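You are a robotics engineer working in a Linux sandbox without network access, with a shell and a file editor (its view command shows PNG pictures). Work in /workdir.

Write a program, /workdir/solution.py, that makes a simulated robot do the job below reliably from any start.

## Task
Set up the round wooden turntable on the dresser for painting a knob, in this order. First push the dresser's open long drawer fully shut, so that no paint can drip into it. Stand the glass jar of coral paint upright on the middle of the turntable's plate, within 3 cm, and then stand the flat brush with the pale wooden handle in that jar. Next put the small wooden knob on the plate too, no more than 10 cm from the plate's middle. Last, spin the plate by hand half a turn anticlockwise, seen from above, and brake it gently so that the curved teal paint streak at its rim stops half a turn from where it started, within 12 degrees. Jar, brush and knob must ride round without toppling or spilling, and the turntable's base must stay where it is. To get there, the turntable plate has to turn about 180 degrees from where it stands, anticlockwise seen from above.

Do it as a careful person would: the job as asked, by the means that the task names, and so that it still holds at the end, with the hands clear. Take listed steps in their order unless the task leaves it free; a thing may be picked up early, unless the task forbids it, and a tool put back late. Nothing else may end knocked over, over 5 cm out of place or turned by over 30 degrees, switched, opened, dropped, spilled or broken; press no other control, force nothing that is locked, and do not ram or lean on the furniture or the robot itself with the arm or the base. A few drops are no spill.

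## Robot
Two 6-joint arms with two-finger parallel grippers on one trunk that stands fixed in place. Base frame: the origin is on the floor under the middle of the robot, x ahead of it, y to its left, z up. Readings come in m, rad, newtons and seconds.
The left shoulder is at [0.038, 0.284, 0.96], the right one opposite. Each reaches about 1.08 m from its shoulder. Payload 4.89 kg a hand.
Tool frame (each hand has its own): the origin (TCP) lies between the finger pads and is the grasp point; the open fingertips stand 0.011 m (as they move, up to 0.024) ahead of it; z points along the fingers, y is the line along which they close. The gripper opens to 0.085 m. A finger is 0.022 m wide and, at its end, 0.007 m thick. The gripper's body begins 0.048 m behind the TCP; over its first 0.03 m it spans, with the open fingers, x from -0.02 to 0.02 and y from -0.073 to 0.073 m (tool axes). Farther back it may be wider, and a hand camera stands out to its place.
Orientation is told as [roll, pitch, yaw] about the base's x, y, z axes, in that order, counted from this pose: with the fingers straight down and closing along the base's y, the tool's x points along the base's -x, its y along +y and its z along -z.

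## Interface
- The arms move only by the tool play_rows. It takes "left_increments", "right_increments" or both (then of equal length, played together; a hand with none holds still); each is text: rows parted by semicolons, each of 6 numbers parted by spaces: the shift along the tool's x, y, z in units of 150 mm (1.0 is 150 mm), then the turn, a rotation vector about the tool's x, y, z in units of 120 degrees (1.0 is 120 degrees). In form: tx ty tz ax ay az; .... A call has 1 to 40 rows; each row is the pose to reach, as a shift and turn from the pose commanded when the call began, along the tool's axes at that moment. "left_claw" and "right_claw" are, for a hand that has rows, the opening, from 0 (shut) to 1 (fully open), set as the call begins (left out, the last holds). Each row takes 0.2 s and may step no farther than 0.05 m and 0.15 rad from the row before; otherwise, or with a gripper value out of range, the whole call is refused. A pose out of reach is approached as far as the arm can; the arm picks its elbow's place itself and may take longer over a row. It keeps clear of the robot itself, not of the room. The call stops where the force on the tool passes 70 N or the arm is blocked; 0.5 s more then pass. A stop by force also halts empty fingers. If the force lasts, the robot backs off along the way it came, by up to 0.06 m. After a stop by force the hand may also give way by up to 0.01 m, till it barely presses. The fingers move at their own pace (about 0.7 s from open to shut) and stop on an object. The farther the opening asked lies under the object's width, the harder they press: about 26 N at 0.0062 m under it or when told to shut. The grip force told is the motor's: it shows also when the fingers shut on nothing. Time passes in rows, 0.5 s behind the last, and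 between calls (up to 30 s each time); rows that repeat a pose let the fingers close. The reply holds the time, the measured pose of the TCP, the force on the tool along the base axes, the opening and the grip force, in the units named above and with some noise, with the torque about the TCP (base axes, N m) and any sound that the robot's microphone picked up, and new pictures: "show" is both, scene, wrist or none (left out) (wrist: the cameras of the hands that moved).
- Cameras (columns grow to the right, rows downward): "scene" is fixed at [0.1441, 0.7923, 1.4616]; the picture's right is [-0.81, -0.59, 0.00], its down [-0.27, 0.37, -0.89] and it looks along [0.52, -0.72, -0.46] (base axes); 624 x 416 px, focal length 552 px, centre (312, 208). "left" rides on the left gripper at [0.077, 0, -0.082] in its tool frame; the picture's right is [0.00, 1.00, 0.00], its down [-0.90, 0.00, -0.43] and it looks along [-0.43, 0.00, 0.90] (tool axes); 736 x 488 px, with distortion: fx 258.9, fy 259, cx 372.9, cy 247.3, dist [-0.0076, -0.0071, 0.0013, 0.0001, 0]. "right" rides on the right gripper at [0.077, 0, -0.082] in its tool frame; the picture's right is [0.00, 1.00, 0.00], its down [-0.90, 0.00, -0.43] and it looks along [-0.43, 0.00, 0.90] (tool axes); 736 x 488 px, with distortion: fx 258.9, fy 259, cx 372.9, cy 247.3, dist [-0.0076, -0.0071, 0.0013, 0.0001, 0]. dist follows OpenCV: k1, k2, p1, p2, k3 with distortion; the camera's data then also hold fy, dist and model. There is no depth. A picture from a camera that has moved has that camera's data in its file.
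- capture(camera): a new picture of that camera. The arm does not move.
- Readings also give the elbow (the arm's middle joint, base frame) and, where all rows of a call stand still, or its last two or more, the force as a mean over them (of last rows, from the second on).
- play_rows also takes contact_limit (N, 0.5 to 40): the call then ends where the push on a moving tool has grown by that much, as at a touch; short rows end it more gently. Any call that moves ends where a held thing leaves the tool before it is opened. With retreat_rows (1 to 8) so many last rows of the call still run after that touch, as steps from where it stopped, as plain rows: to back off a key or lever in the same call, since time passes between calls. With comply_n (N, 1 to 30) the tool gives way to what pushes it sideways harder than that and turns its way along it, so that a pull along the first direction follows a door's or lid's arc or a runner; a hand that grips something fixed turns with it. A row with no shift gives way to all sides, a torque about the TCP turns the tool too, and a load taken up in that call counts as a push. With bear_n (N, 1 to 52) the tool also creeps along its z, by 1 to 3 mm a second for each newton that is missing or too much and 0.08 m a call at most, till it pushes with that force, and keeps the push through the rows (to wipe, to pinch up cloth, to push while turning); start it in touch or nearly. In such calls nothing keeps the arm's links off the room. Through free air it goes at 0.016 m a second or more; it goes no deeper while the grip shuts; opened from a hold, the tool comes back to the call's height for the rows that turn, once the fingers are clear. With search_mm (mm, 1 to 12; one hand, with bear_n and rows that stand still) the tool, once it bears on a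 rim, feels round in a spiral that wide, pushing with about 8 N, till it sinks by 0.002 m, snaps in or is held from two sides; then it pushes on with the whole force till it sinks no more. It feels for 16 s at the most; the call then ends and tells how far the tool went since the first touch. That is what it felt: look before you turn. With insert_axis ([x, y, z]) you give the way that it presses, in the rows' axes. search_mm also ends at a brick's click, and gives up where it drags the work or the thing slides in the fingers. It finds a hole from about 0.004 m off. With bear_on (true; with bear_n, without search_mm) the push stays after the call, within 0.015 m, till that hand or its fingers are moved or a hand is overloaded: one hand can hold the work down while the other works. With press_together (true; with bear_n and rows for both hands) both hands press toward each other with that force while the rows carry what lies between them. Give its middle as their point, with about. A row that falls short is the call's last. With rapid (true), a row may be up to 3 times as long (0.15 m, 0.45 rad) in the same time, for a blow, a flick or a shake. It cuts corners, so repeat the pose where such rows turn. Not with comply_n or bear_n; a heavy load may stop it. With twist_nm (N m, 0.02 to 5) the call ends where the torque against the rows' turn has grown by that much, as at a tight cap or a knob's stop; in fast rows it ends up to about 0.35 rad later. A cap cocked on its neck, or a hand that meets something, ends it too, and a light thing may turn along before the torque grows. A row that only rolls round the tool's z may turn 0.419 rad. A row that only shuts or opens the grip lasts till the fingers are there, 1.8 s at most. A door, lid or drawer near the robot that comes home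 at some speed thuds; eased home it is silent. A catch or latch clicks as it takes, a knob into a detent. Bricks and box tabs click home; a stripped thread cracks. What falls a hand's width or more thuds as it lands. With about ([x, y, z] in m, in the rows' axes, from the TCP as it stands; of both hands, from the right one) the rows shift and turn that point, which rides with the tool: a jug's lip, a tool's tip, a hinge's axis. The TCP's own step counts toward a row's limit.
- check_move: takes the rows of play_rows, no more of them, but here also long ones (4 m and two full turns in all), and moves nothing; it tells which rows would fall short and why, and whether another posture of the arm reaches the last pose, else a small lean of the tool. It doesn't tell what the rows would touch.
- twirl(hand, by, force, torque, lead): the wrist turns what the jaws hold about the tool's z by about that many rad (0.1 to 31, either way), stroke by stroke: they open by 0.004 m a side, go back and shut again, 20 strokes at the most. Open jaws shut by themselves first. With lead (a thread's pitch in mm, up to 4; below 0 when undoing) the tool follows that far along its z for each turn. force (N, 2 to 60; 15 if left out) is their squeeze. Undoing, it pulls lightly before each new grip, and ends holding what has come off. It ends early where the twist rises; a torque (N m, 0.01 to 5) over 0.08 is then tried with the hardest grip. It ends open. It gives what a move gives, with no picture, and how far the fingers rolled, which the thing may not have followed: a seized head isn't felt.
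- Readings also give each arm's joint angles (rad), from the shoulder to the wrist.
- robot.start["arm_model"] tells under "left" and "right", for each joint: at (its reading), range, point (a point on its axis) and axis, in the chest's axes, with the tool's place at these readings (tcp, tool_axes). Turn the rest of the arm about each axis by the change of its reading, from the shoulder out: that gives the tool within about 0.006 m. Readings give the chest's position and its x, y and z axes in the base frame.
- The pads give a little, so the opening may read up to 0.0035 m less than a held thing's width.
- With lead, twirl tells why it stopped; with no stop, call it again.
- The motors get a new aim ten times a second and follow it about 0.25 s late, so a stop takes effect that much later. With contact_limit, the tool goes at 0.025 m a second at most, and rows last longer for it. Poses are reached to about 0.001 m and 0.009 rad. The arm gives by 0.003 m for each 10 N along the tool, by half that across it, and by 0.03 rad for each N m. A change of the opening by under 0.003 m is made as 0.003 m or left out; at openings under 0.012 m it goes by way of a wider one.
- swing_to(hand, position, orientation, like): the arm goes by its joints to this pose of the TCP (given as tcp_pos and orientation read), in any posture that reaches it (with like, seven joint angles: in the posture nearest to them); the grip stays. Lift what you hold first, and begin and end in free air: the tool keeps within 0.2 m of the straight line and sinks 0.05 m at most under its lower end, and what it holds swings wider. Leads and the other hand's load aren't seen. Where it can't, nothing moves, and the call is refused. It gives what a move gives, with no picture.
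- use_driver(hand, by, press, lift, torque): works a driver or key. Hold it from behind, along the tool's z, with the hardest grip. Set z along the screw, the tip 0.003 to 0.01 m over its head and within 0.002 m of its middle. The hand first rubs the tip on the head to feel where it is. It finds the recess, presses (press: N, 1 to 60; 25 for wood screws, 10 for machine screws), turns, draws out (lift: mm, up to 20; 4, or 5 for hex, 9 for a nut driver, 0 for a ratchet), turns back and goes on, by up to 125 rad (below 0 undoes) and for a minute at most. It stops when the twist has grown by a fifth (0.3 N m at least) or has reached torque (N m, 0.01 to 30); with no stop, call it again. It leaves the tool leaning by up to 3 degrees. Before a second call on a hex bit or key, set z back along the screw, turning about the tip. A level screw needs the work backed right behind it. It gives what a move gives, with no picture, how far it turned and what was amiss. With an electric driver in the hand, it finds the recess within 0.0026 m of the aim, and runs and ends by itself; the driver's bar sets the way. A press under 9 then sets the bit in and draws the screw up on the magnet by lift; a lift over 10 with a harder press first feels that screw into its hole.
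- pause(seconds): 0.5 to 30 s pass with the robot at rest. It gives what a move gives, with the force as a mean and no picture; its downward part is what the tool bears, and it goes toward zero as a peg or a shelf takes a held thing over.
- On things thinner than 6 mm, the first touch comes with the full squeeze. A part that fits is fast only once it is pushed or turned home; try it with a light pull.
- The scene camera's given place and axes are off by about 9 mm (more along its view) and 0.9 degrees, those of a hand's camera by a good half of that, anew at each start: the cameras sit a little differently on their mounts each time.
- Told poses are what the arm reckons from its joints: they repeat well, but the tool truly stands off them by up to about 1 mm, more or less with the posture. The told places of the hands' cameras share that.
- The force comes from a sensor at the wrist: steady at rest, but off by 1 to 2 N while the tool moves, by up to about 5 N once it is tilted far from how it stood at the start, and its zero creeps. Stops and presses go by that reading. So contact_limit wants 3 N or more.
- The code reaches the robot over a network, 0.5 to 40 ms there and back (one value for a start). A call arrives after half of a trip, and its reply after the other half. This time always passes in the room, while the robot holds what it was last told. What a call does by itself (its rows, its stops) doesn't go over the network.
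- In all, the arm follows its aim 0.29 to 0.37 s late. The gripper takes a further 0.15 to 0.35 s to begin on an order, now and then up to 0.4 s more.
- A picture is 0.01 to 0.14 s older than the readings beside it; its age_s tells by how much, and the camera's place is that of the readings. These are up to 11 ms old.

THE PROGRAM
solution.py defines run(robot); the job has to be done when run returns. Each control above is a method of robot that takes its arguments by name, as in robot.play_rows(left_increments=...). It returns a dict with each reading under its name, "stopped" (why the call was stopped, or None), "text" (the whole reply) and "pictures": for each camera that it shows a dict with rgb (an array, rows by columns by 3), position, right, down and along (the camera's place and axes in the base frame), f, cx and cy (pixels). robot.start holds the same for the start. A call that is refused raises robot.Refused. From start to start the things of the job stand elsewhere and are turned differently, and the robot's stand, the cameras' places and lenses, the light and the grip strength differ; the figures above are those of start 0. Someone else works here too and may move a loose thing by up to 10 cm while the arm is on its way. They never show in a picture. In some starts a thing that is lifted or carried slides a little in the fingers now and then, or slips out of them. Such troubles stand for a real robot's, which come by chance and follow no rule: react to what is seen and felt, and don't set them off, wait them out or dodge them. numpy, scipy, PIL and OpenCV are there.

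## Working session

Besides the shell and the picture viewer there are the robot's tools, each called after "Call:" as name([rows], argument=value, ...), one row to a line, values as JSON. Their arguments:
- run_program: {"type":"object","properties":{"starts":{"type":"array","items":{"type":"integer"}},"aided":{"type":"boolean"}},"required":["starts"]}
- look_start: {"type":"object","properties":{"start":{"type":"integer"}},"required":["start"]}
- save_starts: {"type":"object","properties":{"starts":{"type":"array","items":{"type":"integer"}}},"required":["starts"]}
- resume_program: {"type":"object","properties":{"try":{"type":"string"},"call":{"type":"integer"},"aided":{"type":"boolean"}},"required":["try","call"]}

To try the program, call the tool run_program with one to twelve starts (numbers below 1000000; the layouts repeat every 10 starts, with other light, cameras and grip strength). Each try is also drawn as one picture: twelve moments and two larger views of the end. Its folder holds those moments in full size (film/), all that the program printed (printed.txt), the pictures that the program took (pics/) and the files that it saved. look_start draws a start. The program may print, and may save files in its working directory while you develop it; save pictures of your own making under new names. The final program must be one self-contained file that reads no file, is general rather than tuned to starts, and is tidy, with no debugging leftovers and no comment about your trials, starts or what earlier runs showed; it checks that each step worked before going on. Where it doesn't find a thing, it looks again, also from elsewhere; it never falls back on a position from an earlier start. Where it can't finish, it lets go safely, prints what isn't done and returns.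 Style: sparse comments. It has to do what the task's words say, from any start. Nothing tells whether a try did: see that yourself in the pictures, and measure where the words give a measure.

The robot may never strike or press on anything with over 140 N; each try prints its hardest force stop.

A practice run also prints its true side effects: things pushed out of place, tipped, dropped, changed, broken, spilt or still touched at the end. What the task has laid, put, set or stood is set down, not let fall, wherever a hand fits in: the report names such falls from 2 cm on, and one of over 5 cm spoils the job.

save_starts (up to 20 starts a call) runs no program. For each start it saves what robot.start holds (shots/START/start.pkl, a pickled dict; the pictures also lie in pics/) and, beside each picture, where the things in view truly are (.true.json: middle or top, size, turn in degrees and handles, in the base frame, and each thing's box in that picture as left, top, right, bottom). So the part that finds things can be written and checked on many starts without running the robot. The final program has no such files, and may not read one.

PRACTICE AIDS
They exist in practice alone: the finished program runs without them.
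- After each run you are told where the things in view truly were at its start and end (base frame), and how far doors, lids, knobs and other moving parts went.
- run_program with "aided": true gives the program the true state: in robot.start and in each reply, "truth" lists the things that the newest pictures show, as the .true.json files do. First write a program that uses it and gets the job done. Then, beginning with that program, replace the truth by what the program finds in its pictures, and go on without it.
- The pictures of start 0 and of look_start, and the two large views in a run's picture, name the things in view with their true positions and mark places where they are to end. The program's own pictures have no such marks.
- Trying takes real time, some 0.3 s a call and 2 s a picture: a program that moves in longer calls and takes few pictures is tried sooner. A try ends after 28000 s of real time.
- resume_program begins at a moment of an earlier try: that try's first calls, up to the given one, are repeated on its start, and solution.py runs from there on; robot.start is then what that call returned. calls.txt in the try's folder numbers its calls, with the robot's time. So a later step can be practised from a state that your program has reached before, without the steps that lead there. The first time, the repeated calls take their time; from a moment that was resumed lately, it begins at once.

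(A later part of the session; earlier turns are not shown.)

Call:
run_program(starts=[340,341,342,343,344,345,346,347,348,349,351,356])

```text
start 340: the program ran to its end; ended at 256 s after 140 calls; force stops 0; side effects: none; picture: runs/024_start340/film.png
truly, at the start (base frame, m): middle dresser drawer middle [0.688, 0.0, 0.544], slid to 0.1 (shut 0.0, open 0.3); mixing jar middle [1.026, 0.295, 0.948], turned 147.0 degrees; turntable top [0.71, 0.0, 0.941], turned -90.0 degrees; flat brush middle [0.971, -0.151, 0.913], turned -36.0 degrees; wooden knob middle [0.769, 0.457, 0.92], turned -159.0 degrees; turntable plate middle [0.71, 0.0, 0.933], turned to -0.0 degrees (shut 0.0, open 360.0)
truly, at the end (base frame, m): middle dresser drawer middle [0.788, 0.0, 0.544], slid to -0.0 (shut 0.0, open 0.3); mixing jar middle [0.713, -0.002, 0.984], turned -67.0 degrees; turntable top [0.71, 0.0, 0.941], turned 89.0 degrees; flat brush middle [0.679, -0.015, 1.035], turned 21.0 degrees; wooden knob middle [0.775, -0.046, 0.956], turned -16.0 degrees; turntable plate middle [0.71, 0.0, 0.933], turned to 179.2 degrees (shut 0.0, open 360.0)
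truly, parts that move: middle dresser drawer slides from 0 (shut) to 300 (open) mm: 100 at the start, -0 to 100 on the way, -0 at the end; turntable plate turns from 0 (shut) to 360 (open) degrees: -0 at the start, -0 to 179.2 on the way, 179.2 at the end; left top drawer pull turns from 0 (shut) to 100 (open) degrees: 0 at the start, 0 to 0 on the way, 0 at the end; right top drawer pull turns from 0 (shut) to 100 (open) degrees: 0 at the start, 0 to 0 on the way, 0 at the end; left top dresser drawer slides from 0 (shut) to 300 (open) mm: 0 at the start, 0 to 0 on the way, 0 at the end; right top dresser drawer slides from 0 (shut) to 300 (open) mm: 0 at the start, 0 to 0 on the way, 0 at the end; right middle drawer pull turns from 0 (shut) to 100 (open) degrees: 0 at the start, 0 to 0.1 on the way, 0 at the end; left middle drawer pull turns from 0 (shut) to 100 (open) degrees: 0 at the start, 0 to 0 on the way, 0 at the end
Done: look over the dresser
Done: shut the drawer
Done: stand the jar on the plate
Trying again: the brush slipped out of the fingers.
Done: stand the brush in the jar
Done: put the knob on the plate
Done: spin the plate half a turn
Done: see that jar, brush and knob still stand

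start 341: the program ran to its end; ended at 348 s after 154 calls; force stops 0; side effects: none; picture: runs/024_start341/film.png
truly, at the start (base frame, m): middle dresser drawer middle [0.688, -0.05, 0.544], slid to 0.1 (shut 0.0, open 0.3); mixing jar middle [0.947, 0.307, 0.948], turned 175.0 degrees; turntable top [0.71, -0.05, 0.941], turned -90.0 degrees; flat brush middle [0.902, -0.049, 0.913], turned -71.0 degrees; wooden knob middle [0.887, 0.108, 0.92], turned -32.0 degrees; turntable plate middle [0.71, -0.05, 0.933], turned to -0.0 degrees (shut 0.0, open 360.0)
truly, at the end (base frame, m): middle dresser drawer middle [0.788, -0.05, 0.544], slid to -0.0 (shut 0.0, open 0.3); mixing jar middle [0.709, -0.051, 0.984], turned -37.0 degrees; turntable top [0.71, -0.05, 0.941], turned 89.0 degrees; flat brush middle [0.673, -0.044, 1.034], turned -10.0 degrees; wooden knob middle [0.772, -0.097, 0.956], turned 131.0 degrees; turntable plate middle [0.71, -0.05, 0.933], turned to 179.3 degrees (shut 0.0, open 360.0)
truly, parts that move: middle dresser drawer slides from 0 (shut) to 300 (open) mm: 100 at the start, -0 to 100 on the way, -0 at the end; turntable plate turns from 0 (shut) to 360 (open) degrees: -0 at the start, -0 to 179.7 on the way, 179.3 at the end; left top drawer pull turns from 0 (shut) to 100 (open) degrees: 0 at the start, 0 to 0 on the way, 0 at the end; right top drawer pull turns from 0 (shut) to 100 (open) degrees: 0 at the start, 0 to 0 on the way, 0 at the end; left top dresser drawer slides from 0 (shut) to 300 (open) mm: 0 at the start, 0 to 0 on the way, 0 at the end; right top dresser drawer slides from 0 (shut) to 300 (open) mm: 0 at the start, 0 to 0 on the way, 0 at the end; left middle drawer pull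 turns from 0 (shut) to 100 (open) degrees: 0 at the start, 0 to 0 on the way, 0 at the end; right middle drawer pull turns from 0 (shut) to 100 (open) degrees: 0 at the start, 0 to 0 on the way, 0 at the end
Done: look over the dresser
Done: shut the drawer
Done: stand the jar on the plate
Done: stand the brush in the jar
Done: put the knob on the plate
Done: spin the plate half a turn
Done: see that jar, brush and knob still stand

start 342: the program ran to its end; ended at 231 s after 125 calls; force stops 0; side effects: none; picture: runs/024_start342/film.png
truly, at the start (base frame, m): middle dresser drawer middle [0.738, 0.0, 0.544], slid to 0.1 (shut 0.0, open 0.3); mixing jar middle [0.871, 0.457, 0.948], turned -95.0 degrees; turntable top [0.76, 0.0, 0.941], turned -90.0 degrees; flat brush middle [0.87, -0.179, 0.913], turned -16.0 degrees; wooden knob middle [0.684, 0.327, 0.92], turned -23.0 degrees; turntable plate middle [0.76, 0.0, 0.933], turned to -0.0 degrees (shut 0.0, open 360.0)
truly, at the end (base frame, m): middle dresser drawer middle [0.838, 0.0, 0.544], slid to -0.0 (shut 0.0, open 0.3); mixing jar middle [0.761, 0.001, 0.984], turned 49.0 degrees; turntable top [0.76, 0.0, 0.941], turned 89.0 degrees; flat brush middle [0.731, -0.019, 1.035], turned 34.0 degrees; wooden knob middle [0.827, -0.041, 0.956], turned 132.0 degrees; turntable plate middle [0.76, 0.0, 0.933], turned to 178.7 degrees (shut 0.0, open 360.0)
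truly, parts that move: middle dresser drawer slides from 0 (shut) to 300 (open) mm: 100 at the start, -0 to 100 on the way, -0 at the end; turntable plate turns from 0 (shut) to 360 (open) degrees: -0 at the start, -0 to 178.7 on the way, 178.7 at the end; left top drawer pull turns from 0 (shut) to 100 (open) degrees: 0 at the start, 0 to 0 on the way, 0 at the end; right top drawer pull turns from 0 (shut) to 100 (open) degrees: 0 at the start, 0 to 0 on the way, 0 at the end; left top dresser drawer slides from 0 (shut) to 300 (open) mm: 0 at the start, 0 to 0 on the way, 0 at the end; right top dresser drawer slides from 0 (shut) to 300 (open) mm: 0 at the start, 0 to 0 on the way, 0 at the end; left middle drawer pull turns from 0 (shut) to 100 (open) degrees: 0 at the start, 0 to 0.1 on the way, 0.1 at the end; right middle drawer pull turns from 0 (shut) to 100 (open) degrees: 0 at the start, 0 to 0.1 on the way, 0.1 at the end
Done: look over the dresser
Done: shut the drawer
Done: stand the jar on the plate
Done: stand the brush in the jar
Done: put the knob on the plate
Done: spin the plate half a turn
Done: see that jar, brush and knob still stand

start 343: the program ran to its end; ended at 235 s after 129 calls; force stops 0; side effects: none; picture: runs/024_start343/film.png
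truly, at the start (base frame, m): middle dresser drawer middle [0.738, 0.0, 0.544], slid to 0.1 (shut 0.0, open 0.3); mixing jar middle [0.833, 0.479, 0.948], turned 74.0 degrees; turntable top [0.76, 0.0, 0.941], turned -90.0 degrees; flat brush middle [0.812, -0.23, 0.913], turned 0.0 degrees; wooden knob middle [0.755, 0.226, 0.92], turned 65.0 degrees; turntable plate middle [0.76, 0.0, 0.933], turned to -0.0 degrees (shut 0.0, open 360.0)
truly, at the end (base frame, m): middle dresser drawer middle [0.838, 0.0, 0.544], slid to -0.0 (shut 0.0, open 0.3); mixing jar middle [0.756, 0.0, 0.984], turned -140.0 degrees; turntable top [0.76, 0.0, 0.941], turned 90.0 degrees; flat brush middle [0.726, -0.021, 1.034], turned 35.0 degrees; wooden knob middle [0.826, -0.043, 0.956], turned -131.0 degrees; turntable plate middle [0.76, 0.0, 0.933], turned to 180.2 degrees (shut 0.0, open 360.0)
truly, parts that move: middle dresser drawer slides from 0 (shut) to 300 (open) mm: 100 at the start, -0 to 100 on the way, -0 at the end; turntable plate turns from 0 (shut) to 360 (open) degrees: -0 at the start, -0 to 180.2 on the way, 180.2 at the end; right top drawer pull turns from 0 (shut) to 100 (open) degrees: 0 at the start, 0 to 0 on the way, 0 at the end; left top drawer pull turns from 0 (shut) to 100 (open) degrees: 0 at the start, 0 to 0 on the way, 0 at the end; right top dresser drawer slides from 0 (shut) to 300 (open) mm: 0 at the start, 0 to 0 on the way, 0 at the end; left top dresser drawer slides from 0 (shut) to 300 (open) mm: 0 at the start, 0 to 0 on the way, 0 at the end; left middle drawer pull turns from 0 (shut) to 100 (open) degrees: 0 at the start, 0 to 0 on the way, 0 at the end; right middle drawer pull turns from 0 (shut) to 100 (open) degrees: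 0 at the start, 0 to 0 on the way, 0 at the end
Done: look over the dresser
Done: shut the drawer
Done: stand the jar on the plate
Done: stand the brush in the jar
Done: put the knob on the plate
Done: spin the plate half a turn
Done: see that jar, brush and knob still stand

start 344: the program ran to its end; ended at 233 s after 127 calls; force stops 0; side effects: none; picture: runs/024_start344/film.png
truly, at the start (base frame, m): middle dresser drawer middle [0.688, 0.05, 0.544], slid to 0.1 (shut 0.0, open 0.3); mixing jar middle [0.674, 0.35, 0.948], turned 131.0 degrees; turntable top [0.71, 0.05, 0.941], turned -90.0 degrees; flat brush middle [0.713, -0.146, 0.913], turned 0.0 degrees; wooden knob middle [0.745, 0.509, 0.92], turned -63.0 degrees; turntable plate middle [0.71, 0.05, 0.933], turned to -0.0 degrees (shut 0.0, open 360.0)
truly, at the end (base frame, m): middle dresser drawer middle [0.788, 0.05, 0.544], slid to -0.0 (shut 0.0, open 0.3); mixing jar middle [0.71, 0.05, 0.984], turned -73.0 degrees; turntable top [0.71, 0.05, 0.941], turned 90.0 degrees; flat brush middle [0.681, 0.071, 1.034], turned -36.0 degrees; wooden knob middle [0.78, 0.011, 0.956], turned 80.0 degrees; turntable plate middle [0.71, 0.05, 0.933], turned to 180.3 degrees (shut 0.0, open 360.0)
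truly, parts that move: middle dresser drawer slides from 0 (shut) to 300 (open) mm: 100 at the start, -0 to 100 on the way, -0 at the end; turntable plate turns from 0 (shut) to 360 (open) degrees: -0 at the start, -0.2 to 180.3 on the way, 180.3 at the end; right top drawer pull turns from 0 (shut) to 100 (open) degrees: 0 at the start, 0 to 0 on the way, 0 at the end; left top drawer pull turns from 0 (shut) to 100 (open) degrees: 0 at the start, 0 to 0 on the way, 0 at the end; right top dresser drawer slides from 0 (shut) to 300 (open) mm: 0 at the start, 0 to 0 on the way, 0 at the end; left top dresser drawer slides from 0 (shut) to 300 (open) mm: 0 at the start, 0 to 0 on the way, 0 at the end; right middle drawer pull turns from 0 (shut) to 100 (open) degrees: 0 at the start, 0 to 0.1 on the way, 0 at the end; left middle drawer pull turns from 0 (shut) to 100 (open) degrees: 0 at the start, 0 to 0 on the way, 0 at the end
Done: look over the dresser
Done: shut the drawer
Done: stand the jar on the plate
Done: stand the brush in the jar
Done: put the knob on the plate
Done: spin the plate half a turn
Done: see that jar, brush and knob still stand

start 345: the program ran to its end; ended at 254 s after 139 calls; force stops 0; side effects: none; picture: runs/024_start345/film.png
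truly, at the start (base frame, m): middle dresser drawer middle [0.738, 0.0, 0.544], slid to 0.1 (shut 0.0, open 0.3); mixing jar middle [1.046, 0.356, 0.948], turned 51.0 degrees; turntable top [0.76, 0.0, 0.941], turned -90.0 degrees; flat brush middle [0.998, -0.147, 0.913], turned 163.0 degrees; wooden knob middle [0.764, 0.272, 0.92], turned 82.0 degrees; turntable plate middle [0.76, 0.0, 0.933], turned to -0.0 degrees (shut 0.0, open 360.0)
truly, at the end (base frame, m): middle dresser drawer middle [0.838, 0.0, 0.544], slid to -0.0 (shut 0.0, open 0.3); mixing jar middle [0.76, -0.002, 0.984], turned -160.0 degrees; turntable top [0.76, 0.0, 0.941], turned 90.0 degrees; flat brush middle [0.727, 0.012, 1.035], turned -22.0 degrees; wooden knob middle [0.827, -0.04, 0.956], turned -117.0 degrees; turntable plate middle [0.76, 0.0, 0.933], turned to 180.3 degrees (shut 0.0, open 360.0)
truly, parts that move: middle dresser drawer slides from 0 (shut) to 300 (open) mm: 100 at the start, -0 to 100 on the way, -0 at the end; turntable plate turns from 0 (shut) to 360 (open) degrees: -0 at the start, -0 to 180.5 on the way, 180.3 at the end; left top drawer pull turns from 0 (shut) to 100 (open) degrees: 0 at the start, 0 to 0 on the way, 0 at the end; right top drawer pull turns from 0 (shut) to 100 (open) degrees: 0 at the start, 0 to 0 on the way, 0 at the end; right top dresser drawer slides from 0 (shut) to 300 (open) mm: 0 at the start, 0 to 0 on the way, 0 at the end; left top dresser drawer slides from 0 (shut) to 300 (open) mm: 0 at the start, 0 to 0 on the way, 0 at the end; left middle drawer pull turns from 0 (shut) to 100 (open) degrees: 0 at the start, 0 to 0.1 on the way, 0 at the end; right middle drawer pull turns from 0 (shut) to 100 (open) degrees: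 0 at the start, 0 to 0.1 on the way, 0 at the end
Done: look over the dresser
Done: shut the drawer
Done: stand the jar on the plate
Done: stand the brush in the jar
Done: put the knob on the plate
Done: spin the plate half a turn
Done: see that jar, brush and knob still stand

start 346: the program ran to its end; ended at 258 s after 139 calls; force stops 0; side effects: none; picture: runs/024_start346/film.png
truly, at the start (base frame, m): middle dresser drawer middle [0.638, 0.0, 0.544], slid to 0.1 (shut 0.0, open 0.3); mixing jar middle [0.803, 0.405, 0.948], turned 0.0 degrees; turntable top [0.66, 0.0, 0.941], turned -90.0 degrees; flat brush middle [0.836, -0.059, 0.913], turned -99.0 degrees; wooden knob middle [0.783, 0.316, 0.92], turned 74.0 degrees; turntable plate middle [0.66, 0.0, 0.933], turned to -0.0 degrees (shut 0.0, open 360.0)
truly, at the end (base frame, m): middle dresser drawer middle [0.738, 0.0, 0.544], slid to -0.0 (shut 0.0, open 0.3); mixing jar middle [0.659, 0.0, 0.984], turned 145.0 degrees; turntable top [0.66, 0.0, 0.941], turned 90.0 degrees; flat brush middle [0.631, -0.023, 1.034], turned 40.0 degrees; wooden knob middle [0.723, -0.049, 0.956], turned -128.0 degrees; turntable plate middle [0.66, 0.0, 0.933], turned to 179.7 degrees (shut 0.0, open 360.0)
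truly, parts that move: middle dresser drawer slides from 0 (shut) to 300 (open) mm: 100 at the start, 0 to 100 on the way, -0 at the end; turntable plate turns from 0 (shut) to 360 (open) degrees: -0 at the start, -0 to 179.8 on the way, 179.7 at the end; right top drawer pull turns from 0 (shut) to 100 (open) degrees: 0 at the start, 0 to 0 on the way, 0 at the end; left top drawer pull turns from 0 (shut) to 100 (open) degrees: 0 at the start, 0 to 0 on the way, 0 at the end; right top dresser drawer slides from 0 (shut) to 300 (open) mm: 0 at the start, 0 to 0 on the way, 0 at the end; left top dresser drawer slides from 0 (shut) to 300 (open) mm: 0 at the start, 0 to 0 on the way, 0 at the end; left middle drawer pull turns from 0 (shut) to 100 (open) degrees: 0 at the start, 0 to 0 on the way, 0 at the end; right middle drawer pull turns from 0 (shut) to 100 (open) degrees: 0 at the start, 0 to 0 on the way, 0 at the end
Done: look over the dresser
Done: shut the drawer
Done: stand the jar on the plate
Done: stand the brush in the jar
Done: put the knob on the plate
Done: spin the plate half a turn
Done: see that jar, brush and knob still stand

start 347: the program ran to its end; ended at 230 s after 125 calls; force stops 0; side effects: none; picture: runs/024_start347/film.png
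truly, at the start (base frame, m): middle dresser drawer middle [0.638, 0.0, 0.544], slid to 0.1 (shut 0.0, open 0.3); mixing jar middle [0.973, 0.345, 0.948], turned 10.0 degrees; turntable top [0.66, 0.0, 0.941], turned -90.0 degrees; flat brush middle [0.825, -0.138, 0.913], turned 94.0 degrees; wooden knob middle [0.895, 0.436, 0.92], turned -37.0 degrees; turntable plate middle [0.66, 0.0, 0.933], turned to -0.0 degrees (shut 0.0, open 360.0)
truly, at the end (base frame, m): middle dresser drawer middle [0.738, 0.0, 0.544], slid to -0.0 (shut 0.0, open 0.3); mixing jar middle [0.659, -0.002, 0.984], turned 159.0 degrees; turntable top [0.66, 0.0, 0.941], turned 91.0 degrees; flat brush middle [0.624, -0.012, 1.034], turned 14.0 degrees; wooden knob middle [0.724, -0.044, 0.956], turned 108.0 degrees; turntable plate middle [0.66, 0.0, 0.933], turned to 181.4 degrees (shut 0.0, open 360.0)
truly, parts that move: middle dresser drawer slides from 0 (shut) to 300 (open) mm: 100 at the start, -0 to 100 on the way, -0 at the end; turntable plate turns from 0 (shut) to 360 (open) degrees: -0 at the start, -0 to 181.4 on the way, 181.4 at the end; left top drawer pull turns from 0 (shut) to 100 (open) degrees: 0 at the start, 0 to 0 on the way, 0 at the end; right top drawer pull turns from 0 (shut) to 100 (open) degrees: 0 at the start, 0 to 0 on the way, 0 at the end; right top dresser drawer slides from 0 (shut) to 300 (open) mm: 0 at the start, 0 to 0 on the way, 0 at the end; left top dresser drawer slides from 0 (shut) to 300 (open) mm: 0 at the start, 0 to 0 on the way, 0 at the end; right middle drawer pull turns from 0 (shut) to 100 (open) degrees: 0 at the start, 0 to 0 on the way, 0 at the end; left middle drawer pull turns from 0 (shut) to 100 (open) degrees: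 0 at the start, 0 to 0 on the way, 0 at the end
Done: look over the dresser
Done: shut the drawer
Done: stand the jar on the plate
Done: stand the brush in the jar
Done: put the knob on the plate
Done: spin the plate half a turn
Done: see that jar, brush and knob still stand

start 348: the program ran to its end; ended at 223 s after 125 calls; force stops 0; side effects: none; picture: runs/024_start348/film.png
truly, at the start (base frame, m): middle dresser drawer middle [0.638, 0.0, 0.544], slid to 0.1 (shut 0.0, open 0.3); mixing jar middle [0.705, 0.398, 0.948], turned 122.0 degrees; turntable top [0.66, 0.0, 0.941], turned -90.0 degrees; flat brush middle [0.721, -0.185, 0.913], turned 174.0 degrees; wooden knob middle [0.61, 0.43, 0.92], turned 19.0 degrees; turntable plate middle [0.66, 0.0, 0.933], turned to -0.0 degrees (shut 0.0, open 360.0)
truly, at the end (base frame, m): middle dresser drawer middle [0.738, 0.0, 0.544], slid to -0.0 (shut 0.0, open 0.3); mixing jar middle [0.658, 0.0, 0.984], turned -92.0 degrees; turntable top [0.66, 0.0, 0.941], turned 90.0 degrees; flat brush middle [0.622, -0.007, 1.034], turned 12.0 degrees; wooden knob middle [0.723, -0.047, 0.956], turned 163.0 degrees; turntable plate middle [0.66, 0.0, 0.933], turned to 179.7 degrees (shut 0.0, open 360.0)
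truly, parts that move: middle dresser drawer slides from 0 (shut) to 300 (open) mm: 100 at the start, -0 to 100 on the way, -0 at the end; turntable plate turns from 0 (shut) to 360 (open) degrees: -0 at the start, -0 to 179.8 on the way, 179.7 at the end; left top drawer pull turns from 0 (shut) to 100 (open) degrees: 0 at the start, 0 to 0 on the way, 0 at the end; right top drawer pull turns from 0 (shut) to 100 (open) degrees: 0 at the start, 0 to 0 on the way, 0 at the end; left top dresser drawer slides from 0 (shut) to 300 (open) mm: 0 at the start, 0 to 0 on the way, 0 at the end; right top dresser drawer slides from 0 (shut) to 300 (open) mm: 0 at the start, 0 to 0 on the way, 0 at the end; right middle drawer pull turns from 0 (shut) to 100 (open) degrees: 0 at the start, 0 to 0 on the way, 0 at the end; left middle drawer pull turns from 0 (shut) to 100 (open) degrees: 0 at the start, 0 to 0 on the way, 0 at the end
Done: look over the dresser
Done: shut the drawer
Done: stand the jar on the plate
Done: stand the brush in the jar
Done: put the knob on the plate
Done: spin the plate half a turn
Done: see that jar, brush and knob still stand

start 349: the program ran to its end; ended at 226 s after 124 calls; force stops 0; side effects: none; picture: runs/024_start349/film.png
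truly, at the start (base frame, m): middle dresser drawer middle [0.688, 0.0, 0.544], slid to 0.1 (shut 0.0, open 0.3); mixing jar middle [0.805, 0.236, 0.948], turned -132.0 degrees; turntable top [0.71, 0.0, 0.941], turned -90.0 degrees; flat brush middle [0.768, -0.227, 0.913], turned -9.0 degrees; wooden knob middle [0.643, 0.463, 0.92], turned 59.0 degrees; turntable plate middle [0.71, 0.0, 0.933], turned to -0.0 degrees (shut 0.0, open 360.0)
truly, at the end (base frame, m): middle dresser drawer middle [0.788, 0.0, 0.544], slid to -0.0 (shut 0.0, open 0.3); mixing jar middle [0.709, -0.001, 0.984], turned 29.0 degrees; turntable top [0.71, 0.0, 0.941], turned 91.0 degrees; flat brush middle [0.68, 0.021, 1.034], turned -38.0 degrees; wooden knob middle [0.776, -0.042, 0.956], turned -157.0 degrees; turntable plate middle [0.71, 0.0, 0.933], turned to 181.1 degrees (shut 0.0, open 360.0)
truly, parts that move: middle dresser drawer slides from 0 (shut) to 300 (open) mm: 100 at the start, -0 to 100 on the way, -0 at the end; turntable plate turns from 0 (shut) to 360 (open) degrees: -0 at the start, -0.2 to 181.6 on the way, 181.1 at the end; right top drawer pull turns from 0 (shut) to 100 (open) degrees: 0 at the start, 0 to 0 on the way, 0 at the end; left top drawer pull turns from 0 (shut) to 100 (open) degrees: 0 at the start, 0 to 0 on the way, 0 at the end; right top dresser drawer slides from 0 (shut) to 300 (open) mm: 0 at the start, 0 to 0 on the way, 0 at the end; left top dresser drawer slides from 0 (shut) to 300 (open) mm: 0 at the start, 0 to 0 on the way, 0 at the end; left middle drawer pull turns from 0 (shut) to 100 (open) degrees: 0 at the start, 0 to 0 on the way, 0 at the end; right middle drawer pull turns from 0 (shut) to 100 (open) degrees: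 0 at the start, 0 to 0 on the way, 0 at the end
Done: look over the dresser
Done: shut the drawer
Done: stand the jar on the plate
Done: stand the brush in the jar
Done: put the knob on the plate
Done: spin the plate half a turn
Done: see that jar, brush and knob still stand

start 351: the program ran to its end; ended at 275 s after 140 calls; force stops 0; side effects: none; picture: runs/024_start351/film.png
truly, at the start (base frame, m): middle dresser drawer middle [0.688, -0.05, 0.544], slid to 0.1 (shut 0.0, open 0.3); mixing jar middle [0.947, 0.307, 0.948], turned 175.0 degrees; turntable top [0.71, -0.05, 0.941], turned -90.0 degrees; flat brush middle [0.902, -0.049, 0.913], turned -71.0 degrees; wooden knob middle [0.887, 0.108, 0.92], turned -32.0 degrees; turntable plate middle [0.71, -0.05, 0.933], turned to -0.0 degrees (shut 0.0, open 360.0)
truly, at the end (base frame, m): middle dresser drawer middle [0.788, -0.05, 0.544], slid to -0.0 (shut 0.0, open 0.3); mixing jar middle [0.709, -0.05, 0.984], turned -33.0 degrees; turntable top [0.71, -0.05, 0.941], turned 90.0 degrees; flat brush middle [0.673, -0.045, 1.034], turned -9.0 degrees; wooden knob middle [0.774, -0.097, 0.956], turned 134.0 degrees; turntable plate middle [0.71, -0.05, 0.933], turned to 180.2 degrees (shut 0.0, open 360.0)
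truly, parts that move: middle dresser drawer slides from 0 (shut) to 300 (open) mm: 100 at the start, -0 to 100 on the way, -0 at the end; turntable plate turns from 0 (shut) to 360 (open) degrees: -0 at the start, -0.1 to 180.2 on the way, 180.2 at the end; left top drawer pull turns from 0 (shut) to 100 (open) degrees: 0 at the start, 0 to 0 on the way, 0 at the end; right top drawer pull turns from 0 (shut) to 100 (open) degrees: 0 at the start, 0 to 0 on the way, 0 at the end; left top dresser drawer slides from 0 (shut) to 300 (open) mm: 0 at the start, 0 to 0 on the way, 0 at the end; right top dresser drawer slides from 0 (shut) to 300 (open) mm: 0 at the start, 0 to 0 on the way, 0 at the end; left middle drawer pull turns from 0 (shut) to 100 (open) degrees: 0 at the start, 0 to 0 on the way, 0 at the end; right middle drawer pull turns from 0 (shut) to 100 (open) degrees: 0 at the start, 0 to 0 on the way, 0 at the end
Done: look over the dresser
Done: shut the drawer
Done: stand the jar on the plate
Done: stand the brush in the jar
Done: put the knob on the plate
Done: spin the plate half a turn
Done: see that jar, brush and knob still stand

start 356: the program ran to its end; ended at 261 s after 138 calls; force stops 0; side effects: none; picture: runs/024_start356/film.png
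truly, at the start (base frame, m): middle dresser drawer middle [0.638, 0.0, 0.544], slid to 0.1 (shut 0.0, open 0.3); mixing jar middle [0.803, 0.405, 0.948], turned 0.0 degrees; turntable top [0.66, 0.0, 0.941], turned -90.0 degrees; flat brush middle [0.836, -0.059, 0.913], turned -99.0 degrees; wooden knob middle [0.783, 0.316, 0.92], turned 74.0 degrees; turntable plate middle [0.66, 0.0, 0.933], turned to -0.0 degrees (shut 0.0, open 360.0)
truly, at the end (base frame, m): middle dresser drawer middle [0.738, 0.0, 0.544], slid to -0.0 (shut 0.0, open 0.3); mixing jar middle [0.66, 0.0, 0.984], turned 144.0 degrees; turntable top [0.66, 0.0, 0.941], turned 90.0 degrees; flat brush middle [0.632, -0.024, 1.034], turned 41.0 degrees; wooden knob middle [0.725, -0.045, 0.956], turned -133.0 degrees; turntable plate middle [0.66, 0.0, 0.933], turned to 180.0 degrees (shut 0.0, open 360.0)
truly, parts that move: middle dresser drawer slides from 0 (shut) to 300 (open) mm: 100 at the start, -0 to 100 on the way, -0 at the end; turntable plate turns from 0 (shut) to 360 (open) degrees: -0 at the start, -0.3 to 180 on the way, 180 at the end; left top drawer pull turns from 0 (shut) to 100 (open) degrees: 0 at the start, 0 to 0 on the way, 0 at the end; right top drawer pull turns from 0 (shut) to 100 (open) degrees: 0 at the start, 0 to 0 on the way, 0 at the end; right top dresser drawer slides from 0 (shut) to 300 (open) mm: 0 at the start, 0 to 0 on the way, 0 at the end; left top dresser drawer slides from 0 (shut) to 300 (open) mm: 0 at the start, 0 to 0 on the way, 0 at the end; right middle drawer pull turns from 0 (shut) to 100 (open) degrees: 0 at the start, 0 to 0 on the way, 0 at the end; left middle drawer pull turns from 0 (shut) to 100 (open) degrees: 0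 at the start, 0 to 0 on the way, 0 at the end
Done: look over the dresser
Done: shut the drawer
Done: stand the jar on the plate
Done: stand the brush in the jar
Done: put the knob on the plate
Done: spin the plate half a turn
Done: see that jar, brush and knob still stand
```

```bash
cd /workdir/runs; head -3 024_start340/calls.txt | cut -c1-200; echo; sed -n '50,80p' 024_start340/calls.txt | cut -c1-150; echo; sed -n '50,100p' 024_start341/calls.txt | cut -c1-130
```

```text
1 1.4 s play_rows
2 1.4 s capture
3 1.5 s capture

50 84.2 s play_rows
51 87.4 s play_rows
52 87.4 s capture
53 89.9 s play_rows
54 89.9 s capture
55 91.0 s play_rows
56 93.6 s play_rows
57 95.4 s play_rows
58 96.7 s play_rows
59 98.1 s play_rows
60 99.5 s play_rows
61 102.7 s play_rows
62 102.7 s capture
63 105.1 s play_rows
64 105.1 s capture
65 111.6 s play_rows
66 114.8 s play_rows
67 114.8 s capture
68 116.5 s play_rows
69 116.5 s capture
70 117.6 s play_rows
71 120.2 s play_rows
72 122.2 s play_rows
73 123.6 s play_rows
74 132.2 s play_rows
75 136.6 s play_rows
76 139.8 s play_rows
77 139.8 s capture
78 143.1 s play_rows
79 144.0 s play_rows
80 148.9 s play_rows

50 102.5 s play_rows
51 104.9 s play_rows
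52 104.9 s capture
53 106.9 s play_rows
54 106.9 s capture
55 108.4 s play_rows
56 137.3 s play_rows
57 141.7 s play_rows
58 145.3 s play_rows
59 148.1 s play_rows
60 149.5 s play_rows
61 153.0 s play_rows
62 153.0 s capture
63 155.6 s play_rows
64 155.6 s capture
65 175.6 s play_rows
66 180.1 s play_rows
67 180.1 s capture
68 182.2 s play_rows
69 182.2 s capture
70 183.5 s play_rows
71 186.5 s play_rows
72 188.5 s play_rows
73 189.5 s play_rows
74 191.1 s play_rows
75 196.3 s play_rows
76 197.1 s play_rows
77 198.1 s play_rows
78 200.4 s play_rows
79 201.8 s play_rows
80 204.4 s play_rows
81 210.2 s play_rows
82 210.2 s capture
83 212.0 s play_rows
84 212.0 s capture
85 213.1 s play_rows
86 215.7 s play_rows
87 217.1 s play_rows
88 218.6 s play_rows
89 227.2 s play_rows
90 232.2 s play_rows
91 234.7 s play_rows
92 234.7 s capture
93 237.3 s play_rows
94 238.2 s play_rows
95 243.2 s play_rows
96 245.6 s play_rows
97 246.8 s play_rows
98 249.4 s play_rows
99 253.8 s play_rows
100 253.8 s capture
```

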